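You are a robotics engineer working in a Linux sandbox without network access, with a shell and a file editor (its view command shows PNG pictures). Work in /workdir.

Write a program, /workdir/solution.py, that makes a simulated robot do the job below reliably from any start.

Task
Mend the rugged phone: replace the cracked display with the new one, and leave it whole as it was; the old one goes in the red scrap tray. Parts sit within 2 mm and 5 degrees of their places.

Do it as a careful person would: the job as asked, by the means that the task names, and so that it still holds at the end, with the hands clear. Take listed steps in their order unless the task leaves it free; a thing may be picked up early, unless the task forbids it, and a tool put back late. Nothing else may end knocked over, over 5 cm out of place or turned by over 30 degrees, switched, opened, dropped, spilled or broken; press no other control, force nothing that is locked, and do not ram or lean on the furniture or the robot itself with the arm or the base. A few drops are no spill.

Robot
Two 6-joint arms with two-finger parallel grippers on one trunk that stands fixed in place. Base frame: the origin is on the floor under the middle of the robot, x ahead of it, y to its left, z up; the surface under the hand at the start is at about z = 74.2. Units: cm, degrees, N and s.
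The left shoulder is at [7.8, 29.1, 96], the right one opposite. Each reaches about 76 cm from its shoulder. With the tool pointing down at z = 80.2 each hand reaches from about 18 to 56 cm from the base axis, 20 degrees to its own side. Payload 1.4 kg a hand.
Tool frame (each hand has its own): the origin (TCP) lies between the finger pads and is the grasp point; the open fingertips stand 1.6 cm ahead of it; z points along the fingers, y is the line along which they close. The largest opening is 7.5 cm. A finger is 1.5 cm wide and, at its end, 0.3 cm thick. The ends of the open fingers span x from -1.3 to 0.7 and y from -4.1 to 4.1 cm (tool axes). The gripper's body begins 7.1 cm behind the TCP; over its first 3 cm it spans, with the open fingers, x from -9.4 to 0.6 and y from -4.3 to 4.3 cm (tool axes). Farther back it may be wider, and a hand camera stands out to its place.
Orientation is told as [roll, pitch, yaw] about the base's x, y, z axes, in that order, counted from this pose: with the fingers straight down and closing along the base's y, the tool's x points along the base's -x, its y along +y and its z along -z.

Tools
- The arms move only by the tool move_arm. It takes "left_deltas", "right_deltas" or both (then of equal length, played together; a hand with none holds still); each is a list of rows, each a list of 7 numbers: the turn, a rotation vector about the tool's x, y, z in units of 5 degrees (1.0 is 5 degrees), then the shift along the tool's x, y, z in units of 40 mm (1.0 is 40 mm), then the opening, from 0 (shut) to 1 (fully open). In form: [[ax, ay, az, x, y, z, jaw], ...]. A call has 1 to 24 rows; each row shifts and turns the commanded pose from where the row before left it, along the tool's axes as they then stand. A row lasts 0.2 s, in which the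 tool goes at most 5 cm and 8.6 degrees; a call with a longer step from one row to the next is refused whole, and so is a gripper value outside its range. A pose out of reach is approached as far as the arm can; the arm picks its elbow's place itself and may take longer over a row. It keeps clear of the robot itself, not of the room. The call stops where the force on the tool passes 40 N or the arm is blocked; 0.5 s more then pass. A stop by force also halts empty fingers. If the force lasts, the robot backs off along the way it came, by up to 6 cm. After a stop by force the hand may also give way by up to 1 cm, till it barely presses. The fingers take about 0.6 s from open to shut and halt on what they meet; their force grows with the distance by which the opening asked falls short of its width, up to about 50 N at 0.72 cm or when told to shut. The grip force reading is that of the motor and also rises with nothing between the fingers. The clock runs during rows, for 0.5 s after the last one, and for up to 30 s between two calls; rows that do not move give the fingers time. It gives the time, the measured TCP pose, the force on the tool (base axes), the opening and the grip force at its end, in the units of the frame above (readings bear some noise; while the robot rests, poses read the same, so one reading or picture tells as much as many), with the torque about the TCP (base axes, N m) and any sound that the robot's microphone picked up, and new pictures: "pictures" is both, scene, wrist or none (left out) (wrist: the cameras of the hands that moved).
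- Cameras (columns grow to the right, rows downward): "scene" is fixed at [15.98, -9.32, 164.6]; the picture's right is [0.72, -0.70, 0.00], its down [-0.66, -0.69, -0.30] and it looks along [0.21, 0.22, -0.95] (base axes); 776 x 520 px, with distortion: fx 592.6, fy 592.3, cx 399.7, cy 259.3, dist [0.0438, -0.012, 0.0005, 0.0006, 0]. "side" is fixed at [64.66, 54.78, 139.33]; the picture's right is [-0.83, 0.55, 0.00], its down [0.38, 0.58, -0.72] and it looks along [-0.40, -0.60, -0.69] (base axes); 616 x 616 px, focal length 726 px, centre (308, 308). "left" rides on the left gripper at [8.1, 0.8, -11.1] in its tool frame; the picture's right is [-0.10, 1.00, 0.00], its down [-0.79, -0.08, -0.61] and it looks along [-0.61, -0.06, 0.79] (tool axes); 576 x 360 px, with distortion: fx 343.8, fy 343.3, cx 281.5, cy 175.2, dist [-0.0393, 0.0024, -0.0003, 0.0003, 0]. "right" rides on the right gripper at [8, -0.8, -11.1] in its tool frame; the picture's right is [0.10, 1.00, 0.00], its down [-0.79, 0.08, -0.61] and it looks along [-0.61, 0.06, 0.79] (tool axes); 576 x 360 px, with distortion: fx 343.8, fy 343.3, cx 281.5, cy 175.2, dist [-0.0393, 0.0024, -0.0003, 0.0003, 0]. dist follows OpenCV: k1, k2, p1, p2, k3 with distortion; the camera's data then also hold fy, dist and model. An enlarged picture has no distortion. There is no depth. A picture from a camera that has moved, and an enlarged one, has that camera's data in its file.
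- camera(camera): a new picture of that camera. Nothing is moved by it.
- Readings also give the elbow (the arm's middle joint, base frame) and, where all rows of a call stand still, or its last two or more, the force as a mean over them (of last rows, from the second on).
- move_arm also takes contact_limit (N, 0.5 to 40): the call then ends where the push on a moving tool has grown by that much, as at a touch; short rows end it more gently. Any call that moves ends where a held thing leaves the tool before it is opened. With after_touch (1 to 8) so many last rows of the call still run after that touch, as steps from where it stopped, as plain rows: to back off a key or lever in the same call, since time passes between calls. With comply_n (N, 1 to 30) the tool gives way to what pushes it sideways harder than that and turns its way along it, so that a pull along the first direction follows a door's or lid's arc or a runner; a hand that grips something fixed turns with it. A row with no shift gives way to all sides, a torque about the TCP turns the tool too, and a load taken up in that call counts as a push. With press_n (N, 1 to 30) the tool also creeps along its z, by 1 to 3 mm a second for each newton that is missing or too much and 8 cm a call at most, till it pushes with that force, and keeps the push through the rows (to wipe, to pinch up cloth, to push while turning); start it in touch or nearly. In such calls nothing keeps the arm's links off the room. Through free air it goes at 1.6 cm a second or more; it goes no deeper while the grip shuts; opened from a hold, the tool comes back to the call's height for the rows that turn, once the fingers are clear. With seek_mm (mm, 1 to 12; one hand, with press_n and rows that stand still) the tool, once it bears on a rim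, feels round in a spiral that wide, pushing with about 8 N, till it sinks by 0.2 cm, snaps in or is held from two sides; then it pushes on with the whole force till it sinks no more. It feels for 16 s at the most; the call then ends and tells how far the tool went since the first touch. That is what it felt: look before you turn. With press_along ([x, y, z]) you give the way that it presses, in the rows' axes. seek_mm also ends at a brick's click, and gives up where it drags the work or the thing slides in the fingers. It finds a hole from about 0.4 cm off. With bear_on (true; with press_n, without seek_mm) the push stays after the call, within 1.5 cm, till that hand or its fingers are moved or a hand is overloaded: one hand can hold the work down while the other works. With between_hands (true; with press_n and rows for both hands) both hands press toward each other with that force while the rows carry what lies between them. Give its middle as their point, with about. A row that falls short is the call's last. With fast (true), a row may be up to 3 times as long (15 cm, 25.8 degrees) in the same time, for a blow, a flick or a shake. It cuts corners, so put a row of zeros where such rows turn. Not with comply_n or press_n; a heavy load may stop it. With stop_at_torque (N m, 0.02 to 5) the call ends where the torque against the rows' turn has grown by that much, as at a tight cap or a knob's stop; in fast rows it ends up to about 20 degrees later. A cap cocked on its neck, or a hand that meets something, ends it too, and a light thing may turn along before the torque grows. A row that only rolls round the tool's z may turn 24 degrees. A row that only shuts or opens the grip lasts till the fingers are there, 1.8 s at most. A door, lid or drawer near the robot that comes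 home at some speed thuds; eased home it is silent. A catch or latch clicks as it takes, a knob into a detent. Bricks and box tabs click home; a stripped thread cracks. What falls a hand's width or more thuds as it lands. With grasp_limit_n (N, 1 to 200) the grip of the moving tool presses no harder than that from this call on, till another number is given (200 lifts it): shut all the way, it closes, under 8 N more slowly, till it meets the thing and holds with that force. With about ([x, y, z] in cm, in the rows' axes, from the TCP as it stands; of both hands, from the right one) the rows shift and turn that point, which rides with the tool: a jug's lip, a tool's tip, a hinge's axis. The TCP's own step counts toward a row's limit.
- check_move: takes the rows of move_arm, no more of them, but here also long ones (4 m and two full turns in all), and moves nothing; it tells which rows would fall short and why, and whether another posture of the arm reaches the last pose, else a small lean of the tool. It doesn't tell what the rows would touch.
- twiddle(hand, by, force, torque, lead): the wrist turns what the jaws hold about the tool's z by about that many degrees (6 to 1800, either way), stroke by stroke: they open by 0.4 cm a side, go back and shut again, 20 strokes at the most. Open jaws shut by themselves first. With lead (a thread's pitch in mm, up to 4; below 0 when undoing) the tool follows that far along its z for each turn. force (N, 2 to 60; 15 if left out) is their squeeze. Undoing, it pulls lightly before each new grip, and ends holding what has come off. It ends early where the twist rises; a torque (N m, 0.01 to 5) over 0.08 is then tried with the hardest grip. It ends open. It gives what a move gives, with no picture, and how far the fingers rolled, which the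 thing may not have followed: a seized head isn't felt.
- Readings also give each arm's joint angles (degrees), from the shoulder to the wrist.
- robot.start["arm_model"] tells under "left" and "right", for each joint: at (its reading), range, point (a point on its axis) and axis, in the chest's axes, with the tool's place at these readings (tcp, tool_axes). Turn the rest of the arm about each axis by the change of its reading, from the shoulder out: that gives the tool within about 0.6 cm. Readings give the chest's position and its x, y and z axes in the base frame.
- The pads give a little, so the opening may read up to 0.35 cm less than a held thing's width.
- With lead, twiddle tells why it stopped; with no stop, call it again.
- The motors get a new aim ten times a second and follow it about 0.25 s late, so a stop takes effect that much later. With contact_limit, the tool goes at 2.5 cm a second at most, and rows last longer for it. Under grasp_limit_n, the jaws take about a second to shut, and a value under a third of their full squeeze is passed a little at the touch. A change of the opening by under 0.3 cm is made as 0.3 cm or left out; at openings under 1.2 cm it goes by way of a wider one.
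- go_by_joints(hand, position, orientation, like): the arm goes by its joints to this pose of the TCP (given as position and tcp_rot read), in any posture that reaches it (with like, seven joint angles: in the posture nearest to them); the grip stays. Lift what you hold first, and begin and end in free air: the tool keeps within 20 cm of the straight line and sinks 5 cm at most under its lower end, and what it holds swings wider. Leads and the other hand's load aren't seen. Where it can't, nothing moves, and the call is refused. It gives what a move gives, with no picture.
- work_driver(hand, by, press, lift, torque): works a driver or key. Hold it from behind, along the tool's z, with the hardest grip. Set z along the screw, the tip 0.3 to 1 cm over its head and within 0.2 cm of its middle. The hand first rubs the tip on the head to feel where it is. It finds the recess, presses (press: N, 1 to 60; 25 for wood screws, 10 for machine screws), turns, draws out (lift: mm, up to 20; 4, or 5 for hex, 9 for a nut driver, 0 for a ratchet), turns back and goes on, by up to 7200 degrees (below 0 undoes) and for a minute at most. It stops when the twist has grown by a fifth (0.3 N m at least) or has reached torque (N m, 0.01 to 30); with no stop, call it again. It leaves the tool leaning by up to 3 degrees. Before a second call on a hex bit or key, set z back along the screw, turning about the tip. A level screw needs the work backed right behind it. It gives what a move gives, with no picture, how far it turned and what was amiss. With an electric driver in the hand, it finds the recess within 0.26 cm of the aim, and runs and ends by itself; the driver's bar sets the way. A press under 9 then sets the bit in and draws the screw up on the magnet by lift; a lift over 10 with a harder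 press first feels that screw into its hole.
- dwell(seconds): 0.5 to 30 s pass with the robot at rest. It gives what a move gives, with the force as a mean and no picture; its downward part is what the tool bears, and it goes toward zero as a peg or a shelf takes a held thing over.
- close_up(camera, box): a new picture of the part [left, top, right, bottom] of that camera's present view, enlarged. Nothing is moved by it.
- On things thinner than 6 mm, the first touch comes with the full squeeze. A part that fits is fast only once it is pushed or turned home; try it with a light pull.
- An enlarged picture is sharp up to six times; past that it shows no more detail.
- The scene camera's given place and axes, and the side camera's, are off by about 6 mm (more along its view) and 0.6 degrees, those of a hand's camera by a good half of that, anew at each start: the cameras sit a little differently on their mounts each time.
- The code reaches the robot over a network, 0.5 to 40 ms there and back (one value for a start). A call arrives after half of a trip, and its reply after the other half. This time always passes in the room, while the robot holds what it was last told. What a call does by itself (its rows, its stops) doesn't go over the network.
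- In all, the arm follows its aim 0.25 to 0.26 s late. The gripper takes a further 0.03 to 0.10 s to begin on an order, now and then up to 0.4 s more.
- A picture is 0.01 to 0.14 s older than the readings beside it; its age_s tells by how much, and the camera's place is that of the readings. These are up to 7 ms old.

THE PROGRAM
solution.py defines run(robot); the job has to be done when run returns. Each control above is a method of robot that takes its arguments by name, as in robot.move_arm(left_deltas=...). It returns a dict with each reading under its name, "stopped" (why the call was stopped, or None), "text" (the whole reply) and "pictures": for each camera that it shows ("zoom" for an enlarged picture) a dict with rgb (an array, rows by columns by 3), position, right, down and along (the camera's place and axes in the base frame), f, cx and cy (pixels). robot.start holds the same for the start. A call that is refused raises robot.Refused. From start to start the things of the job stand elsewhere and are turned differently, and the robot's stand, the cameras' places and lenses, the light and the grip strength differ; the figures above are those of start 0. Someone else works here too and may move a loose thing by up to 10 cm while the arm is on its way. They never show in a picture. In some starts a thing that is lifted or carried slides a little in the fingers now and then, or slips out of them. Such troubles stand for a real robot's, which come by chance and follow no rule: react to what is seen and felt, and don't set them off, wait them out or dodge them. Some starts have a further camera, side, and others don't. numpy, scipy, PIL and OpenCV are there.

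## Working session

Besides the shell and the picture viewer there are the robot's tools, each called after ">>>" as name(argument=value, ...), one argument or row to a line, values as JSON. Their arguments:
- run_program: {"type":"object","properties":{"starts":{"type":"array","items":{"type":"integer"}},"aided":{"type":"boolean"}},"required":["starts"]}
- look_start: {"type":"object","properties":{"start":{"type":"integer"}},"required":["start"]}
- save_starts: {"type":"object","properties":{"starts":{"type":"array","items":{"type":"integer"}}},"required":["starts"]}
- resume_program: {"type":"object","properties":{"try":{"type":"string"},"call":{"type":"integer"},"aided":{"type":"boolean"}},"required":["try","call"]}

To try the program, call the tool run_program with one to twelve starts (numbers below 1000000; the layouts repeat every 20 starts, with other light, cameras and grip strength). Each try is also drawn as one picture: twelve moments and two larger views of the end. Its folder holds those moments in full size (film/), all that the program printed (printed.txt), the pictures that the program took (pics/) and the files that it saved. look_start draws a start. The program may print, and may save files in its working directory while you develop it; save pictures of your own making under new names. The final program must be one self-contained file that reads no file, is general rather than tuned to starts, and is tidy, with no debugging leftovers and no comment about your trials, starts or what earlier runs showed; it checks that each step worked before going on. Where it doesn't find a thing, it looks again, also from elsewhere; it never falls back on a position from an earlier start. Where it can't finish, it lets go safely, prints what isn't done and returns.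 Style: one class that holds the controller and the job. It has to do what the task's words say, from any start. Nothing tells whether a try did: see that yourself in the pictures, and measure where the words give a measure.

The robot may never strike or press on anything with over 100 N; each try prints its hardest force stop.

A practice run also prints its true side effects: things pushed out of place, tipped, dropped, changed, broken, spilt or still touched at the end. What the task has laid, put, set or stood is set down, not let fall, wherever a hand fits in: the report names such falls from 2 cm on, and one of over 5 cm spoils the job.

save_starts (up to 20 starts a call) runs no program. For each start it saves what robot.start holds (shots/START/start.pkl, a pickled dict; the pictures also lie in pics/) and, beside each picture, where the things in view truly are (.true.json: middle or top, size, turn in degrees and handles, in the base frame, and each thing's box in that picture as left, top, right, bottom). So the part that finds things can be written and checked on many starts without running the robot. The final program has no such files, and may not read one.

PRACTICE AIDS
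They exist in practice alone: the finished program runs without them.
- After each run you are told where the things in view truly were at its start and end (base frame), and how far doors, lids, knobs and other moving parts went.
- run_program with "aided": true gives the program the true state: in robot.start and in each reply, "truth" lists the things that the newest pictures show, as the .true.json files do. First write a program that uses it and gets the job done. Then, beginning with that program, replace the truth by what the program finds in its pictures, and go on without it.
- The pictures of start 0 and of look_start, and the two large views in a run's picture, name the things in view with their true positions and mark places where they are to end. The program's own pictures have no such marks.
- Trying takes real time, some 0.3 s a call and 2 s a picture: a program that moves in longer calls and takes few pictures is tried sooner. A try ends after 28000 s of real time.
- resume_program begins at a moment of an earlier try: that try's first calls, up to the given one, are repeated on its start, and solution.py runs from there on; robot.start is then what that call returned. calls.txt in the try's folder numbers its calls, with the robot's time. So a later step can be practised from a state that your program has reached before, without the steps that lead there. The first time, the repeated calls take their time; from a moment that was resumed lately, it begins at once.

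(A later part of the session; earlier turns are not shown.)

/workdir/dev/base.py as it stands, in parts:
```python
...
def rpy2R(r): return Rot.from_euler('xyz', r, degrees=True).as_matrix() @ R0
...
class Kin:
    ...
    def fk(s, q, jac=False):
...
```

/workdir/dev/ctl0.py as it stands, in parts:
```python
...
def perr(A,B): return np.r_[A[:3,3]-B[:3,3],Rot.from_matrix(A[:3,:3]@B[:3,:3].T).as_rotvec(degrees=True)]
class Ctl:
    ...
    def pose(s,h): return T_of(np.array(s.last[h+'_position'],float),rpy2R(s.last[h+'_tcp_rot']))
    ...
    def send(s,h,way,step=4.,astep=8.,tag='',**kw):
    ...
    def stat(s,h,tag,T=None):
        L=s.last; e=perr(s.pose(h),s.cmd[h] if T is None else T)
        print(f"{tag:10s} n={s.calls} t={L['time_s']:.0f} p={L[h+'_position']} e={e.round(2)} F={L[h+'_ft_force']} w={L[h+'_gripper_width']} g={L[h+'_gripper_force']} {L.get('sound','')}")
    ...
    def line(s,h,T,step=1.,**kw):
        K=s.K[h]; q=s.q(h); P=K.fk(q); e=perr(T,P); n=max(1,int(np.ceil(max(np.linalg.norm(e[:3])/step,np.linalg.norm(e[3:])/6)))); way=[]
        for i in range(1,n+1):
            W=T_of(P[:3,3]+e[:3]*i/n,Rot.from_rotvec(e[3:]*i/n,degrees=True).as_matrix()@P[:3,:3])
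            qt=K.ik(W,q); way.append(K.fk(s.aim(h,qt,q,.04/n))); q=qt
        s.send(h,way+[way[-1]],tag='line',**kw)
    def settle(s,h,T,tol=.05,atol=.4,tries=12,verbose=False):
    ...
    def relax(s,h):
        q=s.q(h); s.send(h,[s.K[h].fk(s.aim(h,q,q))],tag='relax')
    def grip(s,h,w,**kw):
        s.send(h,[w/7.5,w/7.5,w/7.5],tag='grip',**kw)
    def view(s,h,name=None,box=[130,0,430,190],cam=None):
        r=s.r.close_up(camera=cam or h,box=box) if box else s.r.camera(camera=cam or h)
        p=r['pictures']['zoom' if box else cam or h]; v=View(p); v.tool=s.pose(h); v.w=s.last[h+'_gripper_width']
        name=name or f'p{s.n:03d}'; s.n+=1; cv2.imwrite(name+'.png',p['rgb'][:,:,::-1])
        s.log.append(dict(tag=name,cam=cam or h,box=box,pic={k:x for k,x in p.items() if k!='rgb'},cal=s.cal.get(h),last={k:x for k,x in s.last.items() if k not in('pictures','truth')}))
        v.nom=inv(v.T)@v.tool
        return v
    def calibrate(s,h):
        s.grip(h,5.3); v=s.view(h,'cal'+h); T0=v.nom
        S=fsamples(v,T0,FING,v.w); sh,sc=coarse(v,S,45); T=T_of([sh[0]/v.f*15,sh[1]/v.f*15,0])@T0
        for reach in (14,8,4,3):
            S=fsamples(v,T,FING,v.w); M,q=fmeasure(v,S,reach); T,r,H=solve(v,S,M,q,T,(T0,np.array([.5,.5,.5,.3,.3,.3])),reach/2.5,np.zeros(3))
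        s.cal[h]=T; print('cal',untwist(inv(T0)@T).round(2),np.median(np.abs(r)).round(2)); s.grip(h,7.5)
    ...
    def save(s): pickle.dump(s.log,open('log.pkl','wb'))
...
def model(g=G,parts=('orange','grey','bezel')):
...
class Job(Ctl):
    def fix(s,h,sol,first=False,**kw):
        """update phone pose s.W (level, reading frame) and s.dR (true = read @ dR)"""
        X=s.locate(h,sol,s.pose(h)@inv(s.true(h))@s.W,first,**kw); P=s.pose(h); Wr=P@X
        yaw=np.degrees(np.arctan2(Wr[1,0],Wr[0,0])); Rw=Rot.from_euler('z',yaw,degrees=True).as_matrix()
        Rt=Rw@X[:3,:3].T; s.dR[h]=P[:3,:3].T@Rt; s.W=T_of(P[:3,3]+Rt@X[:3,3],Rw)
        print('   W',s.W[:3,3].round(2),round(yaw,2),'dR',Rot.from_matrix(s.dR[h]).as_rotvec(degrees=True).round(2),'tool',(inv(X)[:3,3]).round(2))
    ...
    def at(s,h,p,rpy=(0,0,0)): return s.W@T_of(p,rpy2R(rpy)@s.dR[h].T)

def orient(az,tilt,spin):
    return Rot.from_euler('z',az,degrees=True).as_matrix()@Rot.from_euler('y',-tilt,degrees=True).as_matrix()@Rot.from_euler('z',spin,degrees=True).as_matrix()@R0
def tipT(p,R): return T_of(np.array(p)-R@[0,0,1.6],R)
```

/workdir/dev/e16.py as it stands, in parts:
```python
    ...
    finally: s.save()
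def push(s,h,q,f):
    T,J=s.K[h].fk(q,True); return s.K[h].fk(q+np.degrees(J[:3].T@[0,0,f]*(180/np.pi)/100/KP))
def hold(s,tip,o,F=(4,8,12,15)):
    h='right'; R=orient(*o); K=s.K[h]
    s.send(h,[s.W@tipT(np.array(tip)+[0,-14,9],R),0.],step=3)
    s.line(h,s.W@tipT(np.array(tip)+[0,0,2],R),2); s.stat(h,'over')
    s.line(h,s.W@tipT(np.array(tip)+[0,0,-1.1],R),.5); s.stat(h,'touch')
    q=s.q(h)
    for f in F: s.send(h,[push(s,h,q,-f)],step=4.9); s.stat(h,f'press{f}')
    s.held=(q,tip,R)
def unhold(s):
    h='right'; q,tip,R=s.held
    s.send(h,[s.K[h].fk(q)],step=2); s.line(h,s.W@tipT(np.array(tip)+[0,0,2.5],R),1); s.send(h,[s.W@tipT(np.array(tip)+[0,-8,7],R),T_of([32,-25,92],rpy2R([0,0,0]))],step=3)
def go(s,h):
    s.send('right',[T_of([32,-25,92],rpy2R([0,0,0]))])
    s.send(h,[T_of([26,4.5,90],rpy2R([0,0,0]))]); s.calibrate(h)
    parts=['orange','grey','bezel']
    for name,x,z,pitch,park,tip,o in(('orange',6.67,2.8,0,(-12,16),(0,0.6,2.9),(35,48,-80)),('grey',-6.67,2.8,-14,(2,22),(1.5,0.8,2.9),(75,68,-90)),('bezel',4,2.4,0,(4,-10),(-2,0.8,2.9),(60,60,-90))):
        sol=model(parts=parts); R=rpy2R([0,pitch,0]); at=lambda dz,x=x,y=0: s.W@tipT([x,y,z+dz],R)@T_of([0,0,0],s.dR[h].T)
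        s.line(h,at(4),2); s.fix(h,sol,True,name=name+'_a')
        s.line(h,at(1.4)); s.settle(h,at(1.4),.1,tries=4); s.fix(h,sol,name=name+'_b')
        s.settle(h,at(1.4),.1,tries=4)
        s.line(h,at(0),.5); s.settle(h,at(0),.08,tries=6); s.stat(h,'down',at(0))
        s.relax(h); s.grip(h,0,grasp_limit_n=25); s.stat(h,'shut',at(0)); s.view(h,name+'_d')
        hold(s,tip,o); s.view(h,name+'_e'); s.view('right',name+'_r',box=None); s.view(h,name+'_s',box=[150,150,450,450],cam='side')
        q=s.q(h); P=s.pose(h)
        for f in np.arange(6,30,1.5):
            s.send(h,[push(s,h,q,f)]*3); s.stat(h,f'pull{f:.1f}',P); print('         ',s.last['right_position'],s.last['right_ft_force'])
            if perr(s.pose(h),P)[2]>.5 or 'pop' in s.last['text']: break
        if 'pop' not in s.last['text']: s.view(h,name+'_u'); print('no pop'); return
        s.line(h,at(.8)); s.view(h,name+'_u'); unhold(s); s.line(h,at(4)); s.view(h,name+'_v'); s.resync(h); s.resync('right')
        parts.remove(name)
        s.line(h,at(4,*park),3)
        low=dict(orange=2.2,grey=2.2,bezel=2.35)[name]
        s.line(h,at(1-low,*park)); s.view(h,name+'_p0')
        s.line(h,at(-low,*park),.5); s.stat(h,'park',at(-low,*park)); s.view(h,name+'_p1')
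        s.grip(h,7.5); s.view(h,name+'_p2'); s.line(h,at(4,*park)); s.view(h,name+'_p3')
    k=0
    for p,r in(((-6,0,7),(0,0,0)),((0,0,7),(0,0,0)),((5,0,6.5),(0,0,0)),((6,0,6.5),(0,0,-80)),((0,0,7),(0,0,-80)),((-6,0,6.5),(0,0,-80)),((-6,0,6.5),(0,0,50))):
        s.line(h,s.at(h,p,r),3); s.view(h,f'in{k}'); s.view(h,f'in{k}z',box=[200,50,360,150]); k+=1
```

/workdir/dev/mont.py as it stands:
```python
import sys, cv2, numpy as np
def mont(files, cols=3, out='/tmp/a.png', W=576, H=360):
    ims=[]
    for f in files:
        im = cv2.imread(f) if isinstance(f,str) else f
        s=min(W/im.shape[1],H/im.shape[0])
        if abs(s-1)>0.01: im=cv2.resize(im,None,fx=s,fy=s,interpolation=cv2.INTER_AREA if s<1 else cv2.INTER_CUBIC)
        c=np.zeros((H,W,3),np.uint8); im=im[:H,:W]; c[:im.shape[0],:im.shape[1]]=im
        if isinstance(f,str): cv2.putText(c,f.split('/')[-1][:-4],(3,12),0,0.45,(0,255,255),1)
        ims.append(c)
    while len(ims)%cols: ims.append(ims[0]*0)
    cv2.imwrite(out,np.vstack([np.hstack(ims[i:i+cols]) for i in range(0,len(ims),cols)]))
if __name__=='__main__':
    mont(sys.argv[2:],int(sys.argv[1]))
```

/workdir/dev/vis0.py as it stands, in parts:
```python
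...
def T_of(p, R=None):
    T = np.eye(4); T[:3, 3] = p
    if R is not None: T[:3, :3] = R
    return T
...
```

```bash
cd /workdir; python3 - <<'EOF'
s=open('/workdir/dev/e16.py').read()
s=s.replace("(0,0.6,2.9),(35,48,-80)","(0.5,0.5,2.9),(15,45,80)")
s=s.replace("J[:3].T@[0,0,f]","J[:3].T@(np.array([*lean,-1])*-f)").replace("def push(s,h,q,f):","def push(s,h,q,f,lean=(0,0)):")
s=s.replace("for f in F: s.send(h,[push(s,h,q,-f)],step=4.9)","lean=.25*R[:2,2]/np.linalg.norm(R[:2,2])\n    for f in F: s.send(h,[push(s,h,q,-f,lean)],step=4.9)")
s=s.replace("F=(4,8,12,15)","F=(5,10,15,19)")
s=s.replace("s.send(h,[s.W@tipT(np.array(tip)+[0,-14,9],R),0.],step=3)","s.send(h,[s.W@tipT(np.array(tip)+[0,-12,7]+[-5,0,0]*np.array(o[0]<40),R),0.],step=3); s.line(h,s.W@tipT(np.array(tip)+[0,-5,2.5],R),2)")
s=s.replace("s.line(h,s.W@tipT(np.array(tip)+[0,0,2],R),2)","s.line(h,s.W@tipT(np.array(tip)+[0,0,1.7],R),2)")
s=s.replace("[0,0,2.5],R),1); s.send(h,[s.W@tipT(np.array(tip)+[0,-8,7],R)","[0,0,1.8],R),1); s.send(h,[s.W@tipT(np.array(tip)+[0,-6,2.5],R),s.W@tipT(np.array(tip)+[-3,-13,7],R)")
open('/workdir/dev/e17.py','w').write(s)
EOF
(cat dev/base.py dev/vis0.py dev/ctl0.py dev/e17.py) > solution.py
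```

```text
(no output)
```

>>> run_program(
  starts=[15],
)

```text
start 15: the program ran to its end; ended at 94 s after 91 calls; force stops 0; side effects: rp cracked is still touched; rp grey is still touched; picture: runs/017_start15/film.png
truly, at the start (base frame, cm): rugged phone body middle [38.0, 4.5, 76.3], turned -90.0 degrees; new display middle [38.8, 16.9, 75.5], turned -63.0 degrees; phone bezel middle [38.0, 4.5, 77.0], turned -90.0 degrees; orange bumper middle [44.6, 4.5, 77.1], turned -90.0 degrees; grey bumper middle [31.4, 4.5, 77.1], turned -90.0 degrees; cracked display middle [38.0, 4.5, 76.8], turned -90.0 degrees; scrap top [38.0, -18.0, 74.6], turned -90.0 degrees; red scrap tray middle [38.0, -18.0, 75.4], turned -90.0 degrees; purple cloth middle [36.8, -43.2, 75.5], its own corners [[40.0, -36.5, 74.2], [33.7, -41.9, 74.1], [31.2, -53.6, 74.1], [47.6, -42.1, 74.1]], 25% lying open; screen rest middle [38.8, 16.9, 74.7], turned -66.0 degrees; leaflet middle [69.7, 0.6, 87.5], turned -88.0 degrees
truly, at the end (base frame, cm): rugged phone body middle [38.0, 4.5, 76.3], turned -90.0 degrees; new display middle [38.8, 16.9, 75.5], turned -63.0 degrees; phone bezel middle [38.0, 4.5, 77.0], turned -90.0 degrees; orange bumper middle [26.3, 20.8, 74.9], turned -90.0 degrees; grey bumper middle [31.4, 4.5, 77.9], turned -90.0 degrees; cracked display middle [38.0, 4.6, 76.8], turned -90.0 degrees; scrap top [38.0, -18.0, 74.6], turned -90.0 degrees; screen rest middle [38.8, 16.9, 74.7], turned -66.0 degrees; red scrap tray middle [38.0, -18.0, 75.4], turned -90.0 degrees; leaflet middle [69.7, 0.6, 87.5], turned -88.0 degrees
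 82.47] e=[ 0.02  0.05 -0.01  0.1  -0.    0.09] F=[-0.1, -0.2, 0.1] w=6.55 g=21.8 
resync     n=34 t=49 p=[31.7, -25.04, 91.95] e=[ 0.01  0.01 -0.01  0.   -0.1   0.1 ] F=[-0.2, 0.2, -0.5] w=0.0 g=41.5 
park       n=37 t=55 p=[26.34, 21.0, 76.44] e=[-0.04  0.06 -0.06  0.19  0.71  0.12] F=[0.7, -0.5, 1.2] w=6.55 g=21.8 
   locate good 284 of 372
   W [38.14  4.73 74.13] -0.7 dR [ 0.71 -0.94 -0.15] tool [-7.16  0.31  8.38]
   locate good 211 of 285
   W [38.11  4.71 74.12] -0.85 dR [ 0.87 -1.03 -0.22] tool [-6.96  0.04  5.84]
down       n=53 t=74 p=[31.18, 4.8, 78.56] e=[ 0.13 -0.01  0.08 -0.22 -0.22  0.12] F=[-1.1, 1.2, -1.5] w=7.49 g=0.2 
shut       n=55 t=76 p=[31.26, 4.86, 78.56] e=[ 0.21  0.05  0.08 -0.22 -0.22  0.32] F=[-0.8, 1.1, 0.3] w=6.55 g=21.2 
over       n=58 t=82 p=[39.01, 3.24, 79.45] e=[-0.43 -1.33  0.52  0.3   0.37  0.92] F=[-5.7, -11.1, 4.4] w=0.0 g=41.7 
touch      n=59 t=84 p=[39.37, 3.97, 79.04] e=[-0.02 -0.57  2.95  4.36 -1.84  2.55] F=[-6.8, -14.0, 12.5] w=0.0 g=41.8 
press5     n=60 t=85 p=[39.37, 3.69, 78.35] e=[ 0.78  0.32  1.77  2.26 -2.18  0.27] F=[0.1, 0.0, 1.5] w=0.0 g=41.5 
   HEARD pop
press10    n=61 t=86 p=[39.05, 3.29, 76.86] e=[ 1.44  0.64  2.7   3.85 -3.84  0.34] F=[0.7, 0.4, 3.0] w=0.0 g=41.1 
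press15    n=62 t=86 p=[39.06, 3.26, 76.75] e=[ 2.6   1.46  4.95  7.49 -7.27  1.11] F=[1.2, -0.7, 9.0] w=0.0 g=41.4 
press19    n=63 t=87 p=[38.99, 3.22, 76.62] e=[ 3.58  2.2   6.64 10.55 -9.91  1.66] F=[-0.5, -3.6, 14.0] w=0.0 g=40.9 
pull6.0    n=64 t=88 p=[31.29, 4.8, 78.82] e=[ 0.08 -0.03  0.23 -0.2  -0.1   0.06] F=[-0.8, 1.3, -1.9] w=6.55 g=21.1 
          [38.99, 3.22, 76.6] [-0.5, -3.9, 14.0]
pull7.5    n=65 t=89 p=[31.34, 4.85, 78.84] e=[ 0.13  0.02  0.25 -0.29 -0.1   0.23] F=[-0.4, 1.0, -2.4] w=6.55 g=21.3 
          [38.99, 3.23, 76.59] [0.5, -2.6, 13.0]
pull9.0    n=66 t=90 p=[31.28, 4.75, 78.85] e=[ 0.07 -0.08  0.26 -0.2  -0.1   0.06] F=[-0.6, 1.4, -2.9] w=6.55 g=21.0 
          [38.98, 3.24, 76.59] [-0.1, -2.3, 12.7]
pull10.5   n=67 t=91 p=[31.35, 4.81, 78.96] e=[ 0.14 -0.02  0.37 -0.29 -0.1   0.13] F=[-0.9, 0.9, -3.7] w=6.55 g=20.7 
          [38.98, 3.24, 76.59] [0.0, -3.6, 13.0]
pull12.0   n=68 t=92 p=[31.35, 4.79, 79.01] e=[ 0.14 -0.04  0.42 -0.29 -0.1   0.13] F=[-2.1, 1.4, -3.8] w=6.55 g=21.2 
          [38.98, 3.25, 76.59] [-0.1, -3.2, 13.2]
pull13.5   n=69 t=94 p=[31.33, 4.77, 79.34] e=[ 0.12 -0.06  0.75 -0.49 -0.2   0.09] F=[-0.7, 1.3, -3.4] w=6.55 g=21.9 
          [38.98, 3.25, 76.59] [0.7, -2.8, 13.6]
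no pop
```

```bash
cd /workdir/runs/017_start15; head -34 printed.txt | cut -c1-200;  rm -f /tmp/a.png; python3 ../../dev/mont.py 3 orange_[ers].png grey_[dersu].png
```

```text
cal [ 0.21 -0.21 -0.14  0.23 -0.   -0.06] 0.17
   locate good 168 of 181
   W [38.12  4.99 74.22] -0.61 dR [ 0.75 -1.39 -0.02] tool [ 6.63 -0.3   8.53]
   locate good 162 of 215
   W [38.26  4.85 74.3 ] -0.4 dR [ 0.52 -3.49 -0.05] tool [6.5  0.22 5.59]
down       n=18 t=23 p=[44.87, 4.83, 78.72] e=[-0.06  0.02  0.02  0.18  0.01  0.02] F=[7.3, -4.7, -0.5] w=7.49 g=0.0 
shut       n=20 t=25 p=[44.86, 4.85, 78.68] e=[-0.07  0.04 -0.02  0.18  0.11  0.12] F=[2.8, -1.2, -0.4] w=6.55 g=21.2 
over       n=23 t=32 p=[37.65, 5.43, 80.1] e=[ 0.16  0.03  0.52  1.05 -0.1   0.73] F=[-1.7, -3.9, 1.0] w=0.0 g=41.3 
touch      n=24 t=34 p=[37.94, 4.94, 77.75] e=[ 0.26  1.02  1.7   1.58 -1.35  0.84] F=[-0.9, 0.7, 4.0] w=0.0 g=41.7 
press5     n=25 t=35 p=[37.91, 4.96, 77.73] e=[ 0.91  0.97  2.03  1.94 -3.45 -0.44] F=[-0.2, 0.7, 3.2] w=0.0 g=41.9 
press10    n=26 t=36 p=[37.87, 4.98, 77.61] e=[ 1.91  2.05  3.87  3.83 -6.96 -0.72] F=[-1.1, -0.2, 7.7] w=0.0 g=41.4 
press15    n=27 t=36 p=[37.84, 4.91, 77.54] e=[  3.     3.13   5.65   5.71 -10.62  -0.86] F=[-1.0, 1.6, 12.9] w=0.0 g=41.4 
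press19    n=28 t=37 p=[37.82, 4.88, 77.48] e=[  3.94   4.08   6.99   6.99 -13.59  -0.9 ] F=[-2.1, 0.3, 15.3] w=0.0 g=41.1 
   HEARD pop
pull6.0    n=29 t=38 p=[44.76, 4.85, 78.77] e=[-0.11 -0.01  0.1   0.1   0.3  -0.11] F=[2.7, -2.0, -1.1] w=6.55 g=22.2 
          [37.82, 4.88, 77.47] [-3.3, -1.5, 15.6]
resync     n=34 t=49 p=[44.81, 4.79, 82.47] e=[ 0.02  0.05 -0.01  0.1  -0.    0.09] F=[-0.1, -0.2, 0.1] w=6.55 g=21.8 
resync     n=34 t=49 p=[31.7, -25.04, 91.95] e=[ 0.01  0.01 -0.01  0.   -0.1   0.1 ] F=[-0.2, 0.2, -0.5] w=0.0 g=41.5 
park       n=37 t=55 p=[26.34, 21.0, 76.44] e=[-0.04  0.06 -0.06  0.19  0.71  0.12] F=[0.7, -0.5, 1.2] w=6.55 g=21.8 
   locate good 284 of 372
   W [38.14  4.73 74.13] -0.7 dR [ 0.71 -0.94 -0.15] tool [-7.16  0.31  8.38]
   locate good 211 of 285
   W [38.11  4.71 74.12] -0.85 dR [ 0.87 -1.03 -0.22] tool [-6.96  0.04  5.84]
down       n=53 t=74 p=[31.18, 4.8, 78.56] e=[ 0.13 -0.01  0.08 -0.22 -0.22  0.12] F=[-1.1, 1.2, -1.5] w=7.49 g=0.2 
shut       n=55 t=76 p=[31.26, 4.86, 78.56] e=[ 0.21  0.05  0.08 -0.22 -0.22  0.32] F=[-0.8, 1.1, 0.3] w=6.55 g=21.2 
over       n=58 t=82 p=[39.01, 3.24, 79.45] e=[-0.43 -1.33  0.52  0.3   0.37  0.92] F=[-5.7, -11.1, 4.4] w=0.0 g=41.7 
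touch      n=59 t=84 p=[39.37, 3.97, 79.04] e=[-0.02 -0.57  2.95  4.36 -1.84  2.55] F=[-6.8, -14.0, 12.5] w=0.0 g=41.8 
press5     n=60 t=85 p=[39.37, 3.69, 78.35] e=[ 0.78  0.32  1.77  2.26 -2.18  0.27] F=[0.1, 0.0, 1.5] w=0.0 g=41.5 
   HEARD pop
press10    n=61 t=86 p=[39.05, 3.29, 76.86] e=[ 1.44  0.64  2.7   3.85 -3.84  0.34] F=[0.7, 0.4, 3.0] w=0.0 g=41.1 
press15    n=62 t=86 p=[39.06, 3.26, 76.75] e=[ 2.6   1.46  4.95  7.49 -7.27  1.11] F=[1.2, -0.7, 9.0] w=0.0 g=41.4 
press19    n=63 t=87 p=[38.99, 3.22, 76.62] e=[ 3.58  2.2   6.64 10.55 -9.91  1.66] F=[-0.5, -3.6, 14.0] w=0.0 g=40.9 
pull6.0    n=64 t=88 p=[31.29, 4.8, 78.82] e=[ 0.08 -0.03  0.23 -0.2  -0.1   0.06] F=[-0.8, 1.3, -1.9] w=6.55 g=21.1 
          [38.99, 3.22, 76.6] [-0.5, -3.9, 14.0]
```

View /tmp/a.png

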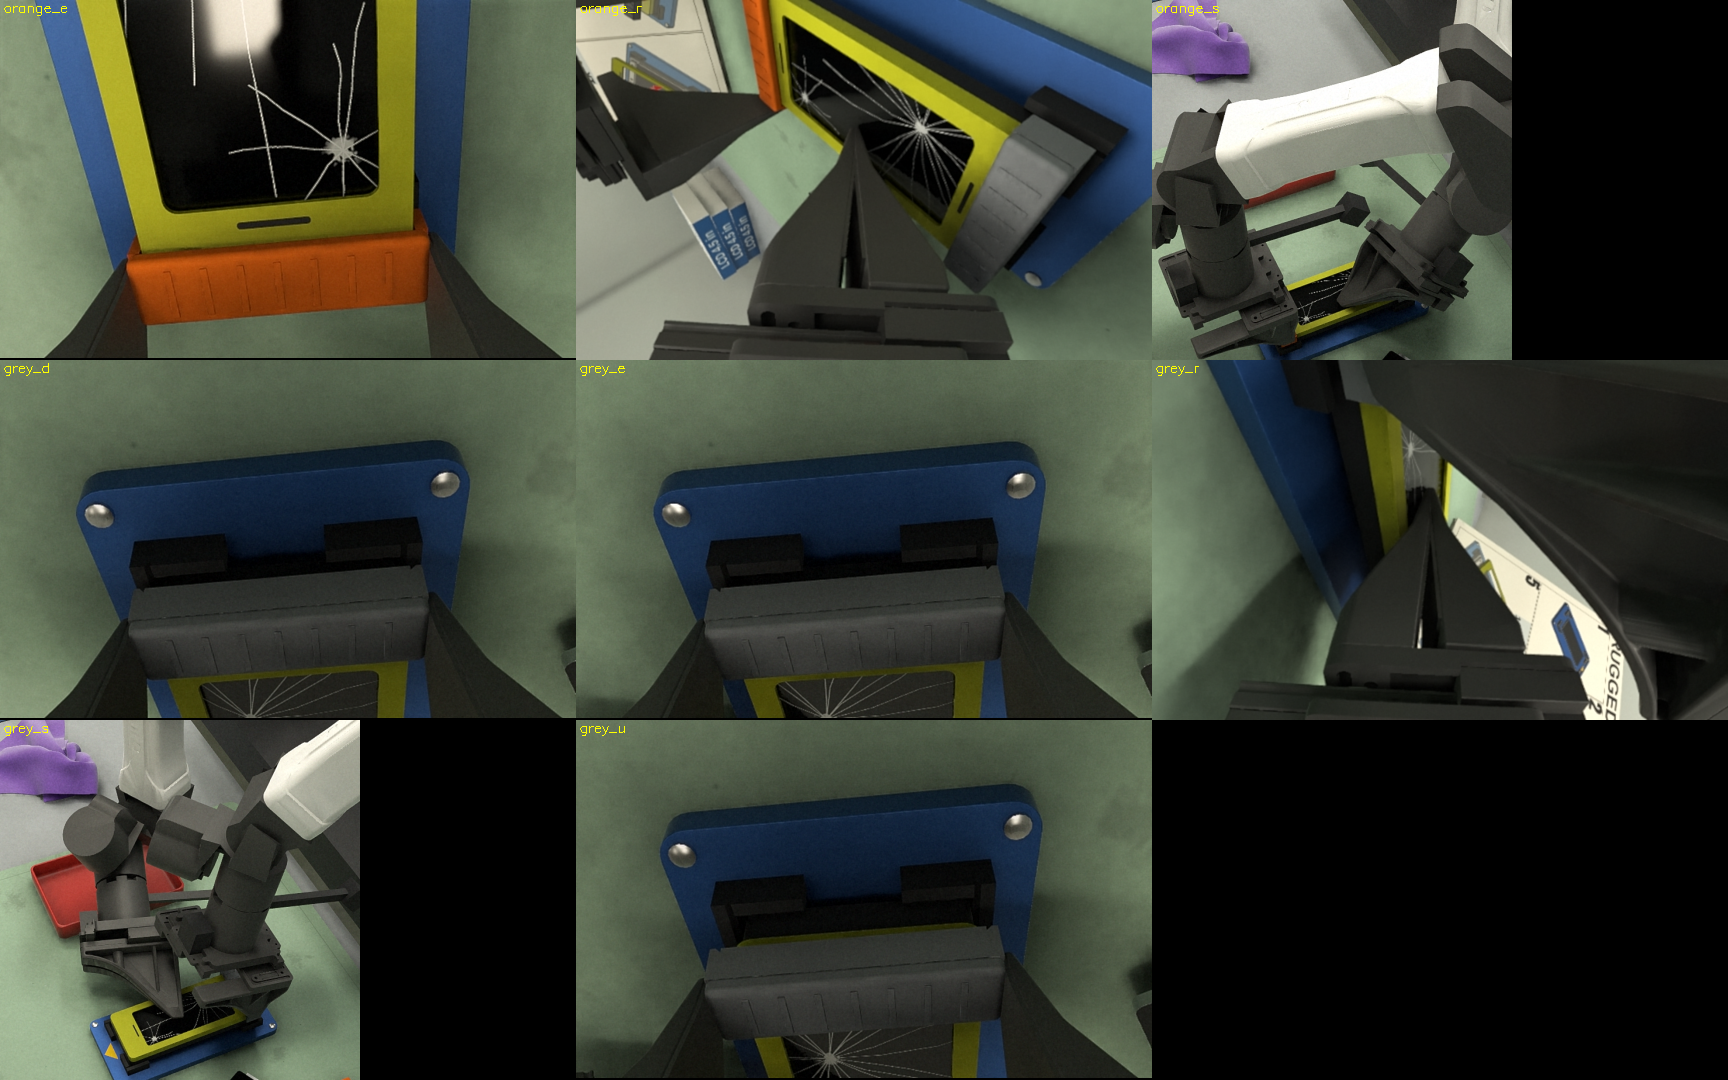

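```bash
cd /workdir; cat > dev/e18.py <<'EOF'
KP=np.array([80,80,80,10,10,10.])
def run(robot):
    s=Job(robot); h='left'; s.dR={k:np.eye(3) for k in s.K}; s.W=T_of([38,4.5,74.2])
    try: go(s,h)
    finally: s.save()
def push(s,h,q,w):
    T,J=s.K[h].fk(q,True); w=np.array(w,float); return s.K[h].fk(q+np.degrees((J[:3].T@w[:3]*(180/np.pi)/100+J[3:].T@w[3:])/KP))
def go(s,h):
    s.send('right',[T_of([32,-25,92],rpy2R([0,0,0]))])
    s.send(h,[T_of([26,4.5,90],rpy2R([0,0,0]))]); s.calibrate(h)
    sol=model(); x=6.67; R=rpy2R([0,0,0]); at=lambda dz,x=x,y=0: s.W@tipT([x,y,2.7+dz],R)@T_of([0,0,0],s.dR[h].T)
    s.line(h,at(4),2); s.fix(h,sol,True)
    s.line(h,at(1.4)); s.settle(h,at(1.4),.1,tries=4); s.fix(h,sol); s.settle(h,at(1.4),.1,tries=4)
    s.line(h,at(0),.5); s.settle(h,at(0),.08,tries=6)
    s.relax(h); s.grip(h,0,grasp_limit_n=40); s.stat(h,'shut',at(0))
    q=s.q(h); P=s.pose(h)
    for name,w in(('out',[1,0,0,0,0,0]),('side',[0,1,0,0,0,0]),('roll',[0,0,0,.04,0,0]),('pitch+',[0,0,0,0,.04,0]),('pitch-',[0,0,0,0,-.04,0]),('yaw',[0,0,0,0,0,.05]),('in',[-1,0,0,0,0,0])):
        popped=False
        for f in np.arange(2,12.1,1):
            s.send(h,[push(s,h,q,np.array(w)*f+[0,0,-2,0,0,0])]*2)
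            e=perr(s.pose(h),P); popped='pop' in s.last['text']
            if popped or s.last['stopped'] or np.abs(e[:3]).max()>.35 or np.abs(e[3:]).max()>4: break
        s.stat(h,f'{name}{f}',P); s.view(h,name)
        s.send(h,[P]*2); s.settle(h,P,.06,tries=3); s.stat(h,'back',P)
        if popped:
            for f in np.arange(2,25,2):
                if 'snap' in s.last['text']: break
                s.send(h,[push(s,h,q,[0,0,-f,0,0,0])]*2)
            s.stat(h,f'seat{f-2}',P); s.send(h,[P]*2)
EOF
(cat dev/base.py dev/vis0.py dev/ctl0.py dev/e18.py) > solution.py
```

```text
(no output)
```

>>> run_program(
  starts=[15],
)

```text
start 15: the program ran to its end; ended at 95 s after 106 calls; force stops 0; side effects: rp orange is still touched; picture: runs/018_start15/film.png
truly, at the start (base frame, cm): rugged phone body middle [38.0, 4.5, 76.3], turned -90.0 degrees; new display middle [38.8, 16.9, 75.5], turned -63.0 degrees; phone bezel middle [38.0, 4.5, 77.0], turned -90.0 degrees; orange bumper middle [44.6, 4.5, 77.1], turned -90.0 degrees; grey bumper middle [31.4, 4.5, 77.1], turned -90.0 degrees; cracked display middle [38.0, 4.5, 76.8], turned -90.0 degrees; scrap top [38.0, -18.0, 74.6], turned -90.0 degrees; red scrap tray middle [38.0, -18.0, 75.4], turned -90.0 degrees; purple cloth middle [36.8, -43.2, 75.5], its own corners [[40.0, -36.5, 74.2], [33.7, -41.9, 74.1], [31.2, -53.6, 74.1], [47.6, -42.1, 74.1]], 25% lying open; screen rest middle [38.8, 16.9, 74.7], turned -66.0 degrees; leaflet middle [69.7, 0.6, 87.5], turned -88.0 degrees
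truly, at the end (base frame, cm): rugged phone body middle [38.0, 4.5, 76.3], turned -90.0 degrees; new display middle [38.8, 16.9, 75.5], turned -63.0 degrees; phone bezel middle [38.0, 4.5, 77.0], turned -90.0 degrees; orange bumper middle [44.6, 4.5, 77.1], turned -90.0 degrees; grey bumper middle [31.3, 4.5, 77.2], turned -90.0 degrees; cracked display middle [38.0, 4.5, 76.8], turned -90.0 degrees; scrap top [38.0, -18.0, 74.6], turned -90.0 degrees; screen rest middle [38.8, 16.9, 74.7], turned -66.0 degrees; red scrap tray middle [38.0, -18.0, 75.4], turned -90.0 degrees; leaflet middle [69.7, 0.6, 87.5], turned -88.0 degrees; purple cloth middle [36.8, -43.2, 75.5], its own corners [[40.0, -36.5, 74.2], [33.7, -41.9, 74.1], [31.2, -53.6, 74.1], [47.6, -42.1, 74.1]], 25% lying open
cal [ 0.21 -0.21 -0.14  0.23 -0.   -0.06] 0.17
   locate good 169 of 207
   W [38.1   5.01 74.23] -0.64 dR [ 0.8  -1.57 -0.02] tool [ 6.6  -0.27  8.31]
   locate good 155 of 215
   W [38.15  4.92 74.24] -0.7 dR [ 0.44 -1.71 -0.02] tool [6.77 0.12 5.86]
shut       n=23 t=28 p=[44.87, 4.67, 78.57] e=[ 0.05 -0.17  0.03 -0.04 -0.31  0.01] F=[-2.3, 1.3, 0.9] w=6.52 g=32.2 
out6.0     n=28 t=33 p=[45.24, 4.85, 78.54] e=[ 0.37  0.18 -0.03 -0.01 -0.6   0.4 ] F=[-5.2, 1.2, 1.2] w=6.52 g=32.2 
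back       n=30 t=35 p=[44.9, 4.65, 78.57] e=[ 0.03 -0.02  0.   -0.1  -0.1   0.  ] F=[3.8, -2.2, 1.1] w=6.52 g=32.6 
side3.0    n=32 t=37 p=[44.96, 5.04, 78.53] e=[ 0.09  0.37 -0.04  0.4   0.1   0.29] F=[-0.8, -0.7, 2.8] w=6.52 g=32.0 
back       n=34 t=38 p=[44.89, 4.63, 78.58] e=[ 0.02 -0.04  0.01 -0.1  -0.1   0.  ] F=[1.7, -0.9, 0.0] w=6.52 g=32.9 
roll12.0   n=45 t=48 p=[44.95, 4.92, 78.52] e=[ 0.08  0.25 -0.05  0.4  -0.    0.19] F=[-2.5, 0.7, 0.9] w=6.52 g=32.6 
back       n=47 t=50 p=[44.86, 4.67, 78.59] e=[-0.01  0.    0.02 -0.   -0.1   0.  ] F=[-0.5, -0.6, -2.3] w=6.52 g=32.4 
pitch+12.0 n=58 t=60 p=[44.76, 4.75, 78.56] e=[-0.11  0.08 -0.01  0.1   0.4   0.1 ] F=[-4.4, 3.0, 0.6] w=6.52 g=32.3 
back       n=60 t=62 p=[44.9, 4.67, 78.55] e=[ 0.03  0.   -0.02  0.    0.    0.  ] F=[4.5, -1.9, 1.7] w=6.52 g=32.8 
pitch-12.0 n=71 t=72 p=[45.05, 4.74, 78.52] e=[ 0.18  0.07 -0.05  0.1  -0.3   0.1 ] F=[-2.9, 0.9, 2.0] w=6.52 g=32.2 
back       n=75 t=76 p=[44.92, 4.74, 78.54] e=[ 0.05  0.07 -0.03 -0.   -0.    0.1 ] F=[-0.2, -0.4, 2.0] w=6.52 g=32.3 
yaw12.0    n=86 t=85 p=[45.01, 4.83, 78.53] e=[ 0.14  0.16 -0.04  0.2   0.1   0.79] F=[-6.0, 2.1, 1.3] w=6.52 g=32.2 
back       n=88 t=87 p=[44.89, 4.71, 78.58] e=[0.02 0.04 0.01 0.2  0.1  0.29] F=[-2.0, 2.2, 0.9] w=6.52 g=32.9 
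in7.0      n=94 t=93 p=[44.51, 4.7, 78.57] e=[-0.36  0.03  0.    0.31  0.8   0.09] F=[2.3, 1.5, 2.1] w=6.52 g=32.8 
back       n=96 t=95 p=[44.87, 4.72, 78.57] e=[0.   0.05 0.   0.1  0.2  0.3 ] F=[-1.6, 1.9, 0.4] w=6.52 g=32.3
```

```bash
cd /workdir; cat > dev/e19.py <<'EOF'
KP=np.array([80,80,80,10,10,10.])
def run(robot):
    s=Job(robot); h='left'; s.dR={k:np.eye(3) for k in s.K}; s.W=T_of([38,4.5,74.2])
    try: go(s,h)
    finally: s.save()
def push(s,h,q,w):
    T,J=s.K[h].fk(q,True); return s.K[h].fk(q+np.degrees(J[:3].T@w*(180/np.pi)/100/KP))
def hold(s,tip,o,F=(5,10,15,19)):
    h='right'; R=orient(*o); tip=np.array(tip); d=R[:2,2]/np.linalg.norm(R[:2,2])
    s.send(h,[s.W@tipT(tip+[*(-8*d),8],R),0.],step=3); s.line(h,s.W@tipT(tip+[0,0,2],R),2)
    s.line(h,s.W@tipT(tip+[0,0,-1.1],R),.5); s.stat(h,'touch'); q=s.q(h)
    for f in F: s.send(h,[push(s,h,q,f*np.array([*(.2*d),-1]))],step=4.9)
    s.stat(h,'press'); s.held=(q,tip,R,d)
def unhold(s):
    h='right'; q,tip,R,d=s.held
    s.send(h,[s.K[h].fk(q)],step=2); s.line(h,s.W@tipT(tip+[0,0,2.5],R),1); s.send(h,[s.W@tipT(tip+[*(-8*d),8],R),T_of([32,-25,92],rpy2R([0,0,0]))],step=3)
def pick(s,h,name,sol,x,z,pitch,via=0):
    R=rpy2R([0,pitch,0]); at=lambda dz,x=x,y=0: s.W@tipT([x,y,z+dz],R)@T_of([0,0,0],s.dR[h].T)
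    s.line(h,at(4,x,via),2); s.line(h,at(3),2); s.fix(h,sol,True,name=name+'_a')
    s.line(h,at(1.4)); s.settle(h,at(1.4),.1,tries=3); s.fix(h,sol,name=name+'_b'); s.settle(h,at(1.4),.1,tries=4)
    s.line(h,at(0),.5); s.settle(h,at(0),.08,tries=6); s.stat(h,'down',at(0))
    s.relax(h); s.grip(h,0,grasp_limit_n=25); s.stat(h,'shut',at(0)); s.view(h,name+'_d'); s.view(h,name+'_s',box=[150,150,450,450],cam='side')
    return at
def pull(s,h):
    q=s.q(h); P=s.pose(h)
    for f in np.arange(3,30,1.5):
        s.send(h,[push(s,h,q,[0,0,f])]*2); s.stat(h,f'pull{f:.1f}',P)
        if perr(s.pose(h),P)[2]>.5 or 'pop' in s.last['text']: break
def park(s,h,name,at,park,low):
    s.line(h,at(4,*park),3); s.line(h,at(1-low,*park)); s.view(h,name+'_p0')
    s.line(h,at(-low,*park),.5); s.stat(h,'park',at(-low,*park)); s.view(h,name+'_p1')
    s.grip(h,7.5); s.line(h,at(4,*park)); s.view(h,name+'_p3')
def go(s,h):
    s.send('right',[T_of([32,-25,92],rpy2R([0,0,0]))])
    s.send(h,[T_of([26,4.5,90],rpy2R([0,0,0]))]); s.calibrate(h); s.send(h,[T_of([45,14,86],rpy2R([0,0,0]))])
    hold(s,(0,.5,2.9),(15,45,80))
    at=pick(s,h,'orange',model(),6.67,2.8,0,6); pull(s,h); s.line(h,at(3)); s.line(h,at(4,8,12),2); unhold(s); park(s,h,'orange',at,(-12,18),2.2)
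    hold(s,(2.2,.8,2.9),(75,68,-90))
    at=pick(s,h,'grey',model(parts=['grey','bezel']),-6.67,2.8,-14,6); pull(s,h); s.line(h,at(3)); s.line(h,at(4,-7,12),2); park(s,h,'grey',at,(2,22),2.2)
    s.line(h,at(4,-7,12),2)
    at=pick(s,h,'bezel',model(parts=['bezel']),-5,2.35,-14,6); pull(s,h); s.view(h,'bezel_u'); s.line(h,at(.1)); s.grip(h,7.5); s.line(h,at(3)); s.line(h,at(4,-7,12),2); unhold(s)
    at=pick(s,h,'bezel2',model(parts=['bezel']),0,2.35,0); pull(s,h); s.line(h,at(4)); s.view(h,'bezel_v'); park(s,h,'bezel',at,(0,-10.5),2.35)
    k=0
    for p,r in(((-6,0,7),(0,0,0)),((0,0,7),(0,0,0)),((5,0,6.5),(0,0,0)),((6,0,6.5),(0,0,-80)),((0,0,7),(0,0,-80)),((-6,0,6.5),(0,0,-80)),((-6,0,6.5),(0,0,50))):
        s.line(h,s.at(h,p,r),3); s.view(h,f'in{k}'); s.view(h,f'in{k}z',box=[200,50,360,150]); k+=1
EOF
(cat dev/base.py dev/vis0.py dev/ctl0.py dev/e19.py) > solution.py
```

```text
(no output)
```

>>> run_program(
  starts=[15],
)

```text
start 15: the program ran to its end; ended at 195 s after 191 calls; force stops 0; side effects: none; picture: runs/019_start15/film.png
truly, at the start (base frame, cm): rugged phone body middle [38.0, 4.5, 76.3], turned -90.0 degrees; new display middle [38.8, 16.9, 75.5], turned -63.0 degrees; phone bezel middle [38.0, 4.5, 77.0], turned -90.0 degrees; orange bumper middle [44.6, 4.5, 77.1], turned -90.0 degrees; grey bumper middle [31.4, 4.5, 77.1], turned -90.0 degrees; cracked display middle [38.0, 4.5, 76.8], turned -90.0 degrees; scrap top [38.0, -18.0, 74.6], turned -90.0 degrees; red scrap tray middle [38.0, -18.0, 75.4], turned -90.0 degrees; purple cloth middle [36.8, -43.2, 75.5], its own corners [[40.0, -36.5, 74.2], [33.7, -41.9, 74.1], [31.2, -53.6, 74.1], [47.6, -42.1, 74.1]], 25% lying open; screen rest middle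 [38.8, 16.9, 74.7], turned -66.0 degrees; leaflet middle [69.7, 0.6, 87.5], turned -88.0 degrees
truly, at the end (base frame, cm): rugged phone body middle [37.3, -6.0, 74.9], turned -90.0 degrees; new display middle [38.8, 16.9, 75.5], turned -63.0 degrees; phone bezel middle [37.4, -6.0, 75.5], turned -90.0 degrees; orange bumper middle [26.2, 22.9, 74.9], turned -90.0 degrees; grey bumper middle [40.4, 26.7, 74.9], turned -90.0 degrees; cracked display middle [37.4, -5.9, 75.4], turned -90.0 degrees; scrap top [38.0, -18.0, 74.6], turned -90.0 degrees; screen rest middle [38.8, 16.9, 74.7], turned -66.0 degrees; red scrap tray middle [38.0, -18.0, 75.4], turned -90.0 degrees; purple cloth middle [36.8, -43.2, 75.5], its own corners [[40.0, -36.5, 74.2], [33.7, -41.9, 74.1], [31.2, -53.6, 74.1], [47.6, -42.1, 74.1]], 25% lying open; leaflet middle [69.7, 0.6, 87.5], turned -88.0 degrees
[-0.5, 0.9, -4.5] w=6.55 g=21.1 
park       n=78 t=101 p=[39.87, 26.86, 76.21] e=[-0.26  0.14 -0.11  0.2   1.23  0.27] F=[-0.5, 0.3, 5.9] w=6.55 g=21.3 
   locate good 230 of 297
   W [38.15  4.82 74.05] -0.77 dR [ 0.43 -1.06 -0.11] tool [-5.37  0.27  6.65]
   locate good 177 of 253
   W [38.11  4.75 74.13] -0.9 dR [ 0.29 -1.11 -0.08] tool [-5.2   0.23  5.13]
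down       n=97 t=124 p=[32.78, 4.87, 78.5] e=[ 0.06  0.03  0.47 -0.11  0.1   0.26] F=[-3.8, 3.0, 9.5] w=7.49 g=0.1 
shut       n=99 t=127 p=[32.78, 4.95, 78.59] e=[ 0.06  0.11  0.56 -0.01  0.09  0.28] F=[-0.5, 0.5, 1.9] w=5.9 g=27.5 
pull3.0    n=100 t=128 p=[32.76, 4.91, 78.62] e=[-0.02 -0.04  0.03 -0.1   0.   -0.02] F=[0.3, 0.2, -1.3] w=5.9 g=26.8 
pull4.5    n=101 t=129 p=[32.76, 4.87, 78.65] e=[-0.02 -0.08  0.06 -0.1   0.   -0.12] F=[0.0, -0.1, -3.2] w=5.9 g=26.7 
pull6.0    n=102 t=130 p=[32.77, 4.86, 78.67] e=[-0.01 -0.09  0.08 -0.1   0.   -0.12] F=[0.2, 0.6, -4.1] w=5.9 g=26.7 
pull7.5    n=103 t=131 p=[32.77, 4.85, 78.68] e=[-0.01 -0.1   0.09 -0.1   0.   -0.12] F=[-1.7, 0.9, -5.5] w=5.9 g=27.3 
   HEARD pop
pull9.0    n=104 t=132 p=[32.81, 4.83, 78.68] e=[ 0.03 -0.12  0.09 -0.2  -0.1  -0.04] F=[-0.4, -0.6, -4.0] w=5.9 g=26.5 
   HEARD snap
   locate good 286 of 321
   W [38.08  4.64 74.26] -0.91 dR [ 0.37 -1.07 -0.  ] tool [0.43 0.2  6.88]
   locate good 198 of 235
   W [38.03  4.69 74.28] -0.97 dR [ 0.73 -1.27 -0.01] tool [0.16 0.2  5.26]
down       n=128 t=161 p=[37.99, 4.73, 78.1] e=[-0.04  0.04 -0.13  0.08  0.13 -0.03] F=[0.4, 0.2, -1.6] w=7.49 g=0.1 
shut       n=130 t=164 p=[37.99, 4.75, 78.05] e=[-0.04  0.06 -0.18  0.08  0.23 -0.03] F=[-1.8, 1.5, 1.6] w=5.94 g=20.8 
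pull3.0    n=131 t=165 p=[38.01, 4.81, 78.12] e=[0.02 0.06 0.07 0.   0.1  0.1 ] F=[-2.7, 1.4, -2.9] w=5.94 g=20.9 
pull4.5    n=132 t=166 p=[37.99, 4.79, 78.14] e=[0.   0.04 0.09 0.   0.1  0.1 ] F=[-3.2, 2.2, -2.7] w=5.94 g=20.6 
pull6.0    n=133 t=167 p=[37.93, 4.77, 78.2] e=[-0.06  0.02  0.15  0.1   0.2  -0.  ] F=[-2.2, 1.8, -3.3] w=5.94 g=21.4 
pull7.5    n=134 t=168 p=[37.91, 4.74, 78.23] e=[-0.08 -0.01  0.18  0.    0.2   0.  ] F=[-1.7, 0.4, -3.1] w=5.94 g=20.6 
pull9.0    n=135 t=169 p=[37.83, 4.78, 78.31] e=[-0.16  0.03  0.26 -0.09  0.5   0.1 ] F=[-0.8, -0.4, -3.7] w=5.94 g=21.3 
pull10.5   n=136 t=170 p=[37.68, 4.85, 78.56] e=[-0.31  0.1   0.51  0.22  1.    0.09] F=[-0.3, 1.2, -3.8] w=5.94 g=20.7 
park       n=140 t=176 p=[37.56, -5.59, 76.73] e=[-0.3   0.22  0.85  0.89  0.81 -0.16] F=[4.6, -5.3, 4.2] w=5.94 g=21.0
```

```bash
cd /workdir/runs/019_start15; grep -v 'locate\|   W' printed.txt | head -28 | cut -c1-200; rm -f /tmp/a.png; python3 ../../dev/mont.py 3 grey_[ds].png bezel_[dsuv].png bezel2_[ad].png bezel_p3.png
```

```text
cal [ 0.18 -0.24 -0.15  0.24 -0.01 -0.05] 0.2
touch      n=8 t=17 p=[37.07, 4.71, 77.75] e=[ 0.43 -0.04  1.29  1.05 -0.8  -1.01] F=[-1.9, -1.8, 3.8] w=0.0 g=41.5 
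press      n=12 t=20 p=[37.11, 4.44, 77.47] e=[  4.32   4.03   7.     7.24 -14.17  -1.24] F=[-1.7, -1.8, 17.2] w=0.0 g=41.0 
down       n=29 t=37 p=[44.68, 4.78, 78.44] e=[-0.08  0.09 -0.13  0.1   0.19  0.  ] F=[2.2, -1.3, 0.7] w=7.49 g=0.1 
shut       n=31 t=39 p=[44.66, 4.81, 78.43] e=[-0.1   0.12 -0.14  0.3   0.18 -0.01] F=[0.8, -0.2, 1.0] w=6.55 g=20.8 
pull3.0    n=32 t=40 p=[44.64, 4.86, 78.49] e=[-0.02  0.05  0.06  0.    0.1   0.  ] F=[0.2, -0.4, -1.4] w=6.55 g=21.5 
pull4.5    n=33 t=41 p=[44.6, 4.85, 78.52] e=[-0.06  0.04  0.09  0.    0.2  -0.  ] F=[-1.8, 2.2, -3.6] w=6.55 g=20.8 
   HEARD pop
pull6.0    n=34 t=42 p=[44.57, 4.84, 78.89] e=[-0.09  0.03  0.46  0.11  0.4  -0.01] F=[2.2, -0.5, -1.4] w=6.55 g=21.2 
park       n=42 t=57 p=[26.01, 23.08, 76.14] e=[-0.4   0.07 -0.23  0.32  1.19  0.19] F=[-0.2, -0.4, 2.3] w=6.55 g=21.5 
touch      n=47 t=67 p=[40.26, 4.27, 76.94] e=[-0.29  0.27  0.72  0.07 -0.64  0.87] F=[-1.5, -1.1, 3.5] w=0.0 g=41.3 
press      n=51 t=70 p=[39.98, 4.26, 76.45] e=[  4.44   3.73   8.91  14.8  -13.19   3.35] F=[-1.5, -1.9, 17.5] w=0.0 g=41.1 
down       n=63 t=83 p=[31.05, 4.9, 78.5] e=[-0.07  0.04 -0.02 -0.01  0.13  0.23] F=[-1.4, 1.1, 2.1] w=7.49 g=0.1 
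   HEARD pop
shut       n=65 t=86 p=[31.15, 4.94, 78.49] e=[ 0.03  0.08 -0.03 -0.21  0.23  0.38] F=[0.5, -0.6, 0.5] w=6.55 g=21.2 
pull3.0    n=66 t=87 p=[31.14, 4.89, 78.53] e=[-0.01 -0.05  0.04  0.    0.    0.  ] F=[-0.2, 0.7, -1.9] w=6.55 g=21.4 
pull4.5    n=67 t=88 p=[31.15, 4.87, 78.55] e=[ 0.   -0.07  0.06 -0.1  -0.1  -0.02] F=[-1.4, 0.2, -2.0] w=6.55 g=20.9 
pull6.0    n=68 t=88 p=[31.19, 4.87, 78.57] e=[ 0.04 -0.07  0.08 -0.2  -0.1   0.06] F=[0.4, -0.5, -1.1] w=6.55 g=21.6 
pull7.5    n=69 t=89 p=[31.2, 4.87, 78.56] e=[ 0.05 -0.07  0.07 -0.2  -0.1   0.06] F=[-0.3, 0.2, -2.7] w=6.55 g=21.2 
pull9.0    n=70 t=90 p=[31.18, 4.85, 78.83] e=[ 0.03 -0.09  0.34 -0.29 -0.2   0.03] F=[-0.9, 0.8, -2.0] w=6.55 g=21.3 
pull10.5   n=71 t=91 p=[31.2, 4.85, 78.85] e=[ 0.05 -0.09  0.36 -0.29 -0.1   0.03] F=[-0.8, 0.7, -2.4] w=6.55 g=21.4 
pull12.0   n=72 t=92 p=[31.24, 4.82, 78.92] e=[ 0.09 -0.12  0.43 -0.29 -0.2   0.03] F=[-1.9, 1.6, -3.1] w=6.55 g=21.0 
pull13.5   n=73 t=93 p=[31.24, 4.83, 79.13] e=[ 0.09 -0.11  0.64 -0.2  -0.1   0.06] F=[-0.5, 0.9, -4.5] w=6.55 g=21.1 
park       n=78 t=101 p=[39.87, 26.86, 76.21] e=[-0.26  0.14 -0.11  0.2   1.23  0.27] F=[-0.5, 0.3, 5.9] w=6.55 g=21.3 
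down       n=97 t=124 p=[32.78, 4.87, 78.5] e=[ 0.06  0.03  0.47 -0.11  0.1   0.26] F=[-3.8, 3.0, 9.5] w=7.49 g=0.1 
shut       n=99 t=127 p=[32.78, 4.95, 78.59] e=[ 0.06  0.11  0.56 -0.01  0.09  0.28] F=[-0.5, 0.5, 1.9] w=5.9 g=27.5 
pull3.0    n=100 t=128 p=[32.76, 4.91, 78.62] e=[-0.02 -0.04  0.03 -0.1   0.   -0.02] F=[0.3, 0.2, -1.3] w=5.9 g=26.8 
pull4.5    n=101 t=129 p=[32.76, 4.87, 78.65] e=[-0.02 -0.08  0.06 -0.1   0.   -0.12] F=[0.0, -0.1, -3.2] w=5.9 g=26.7 
```

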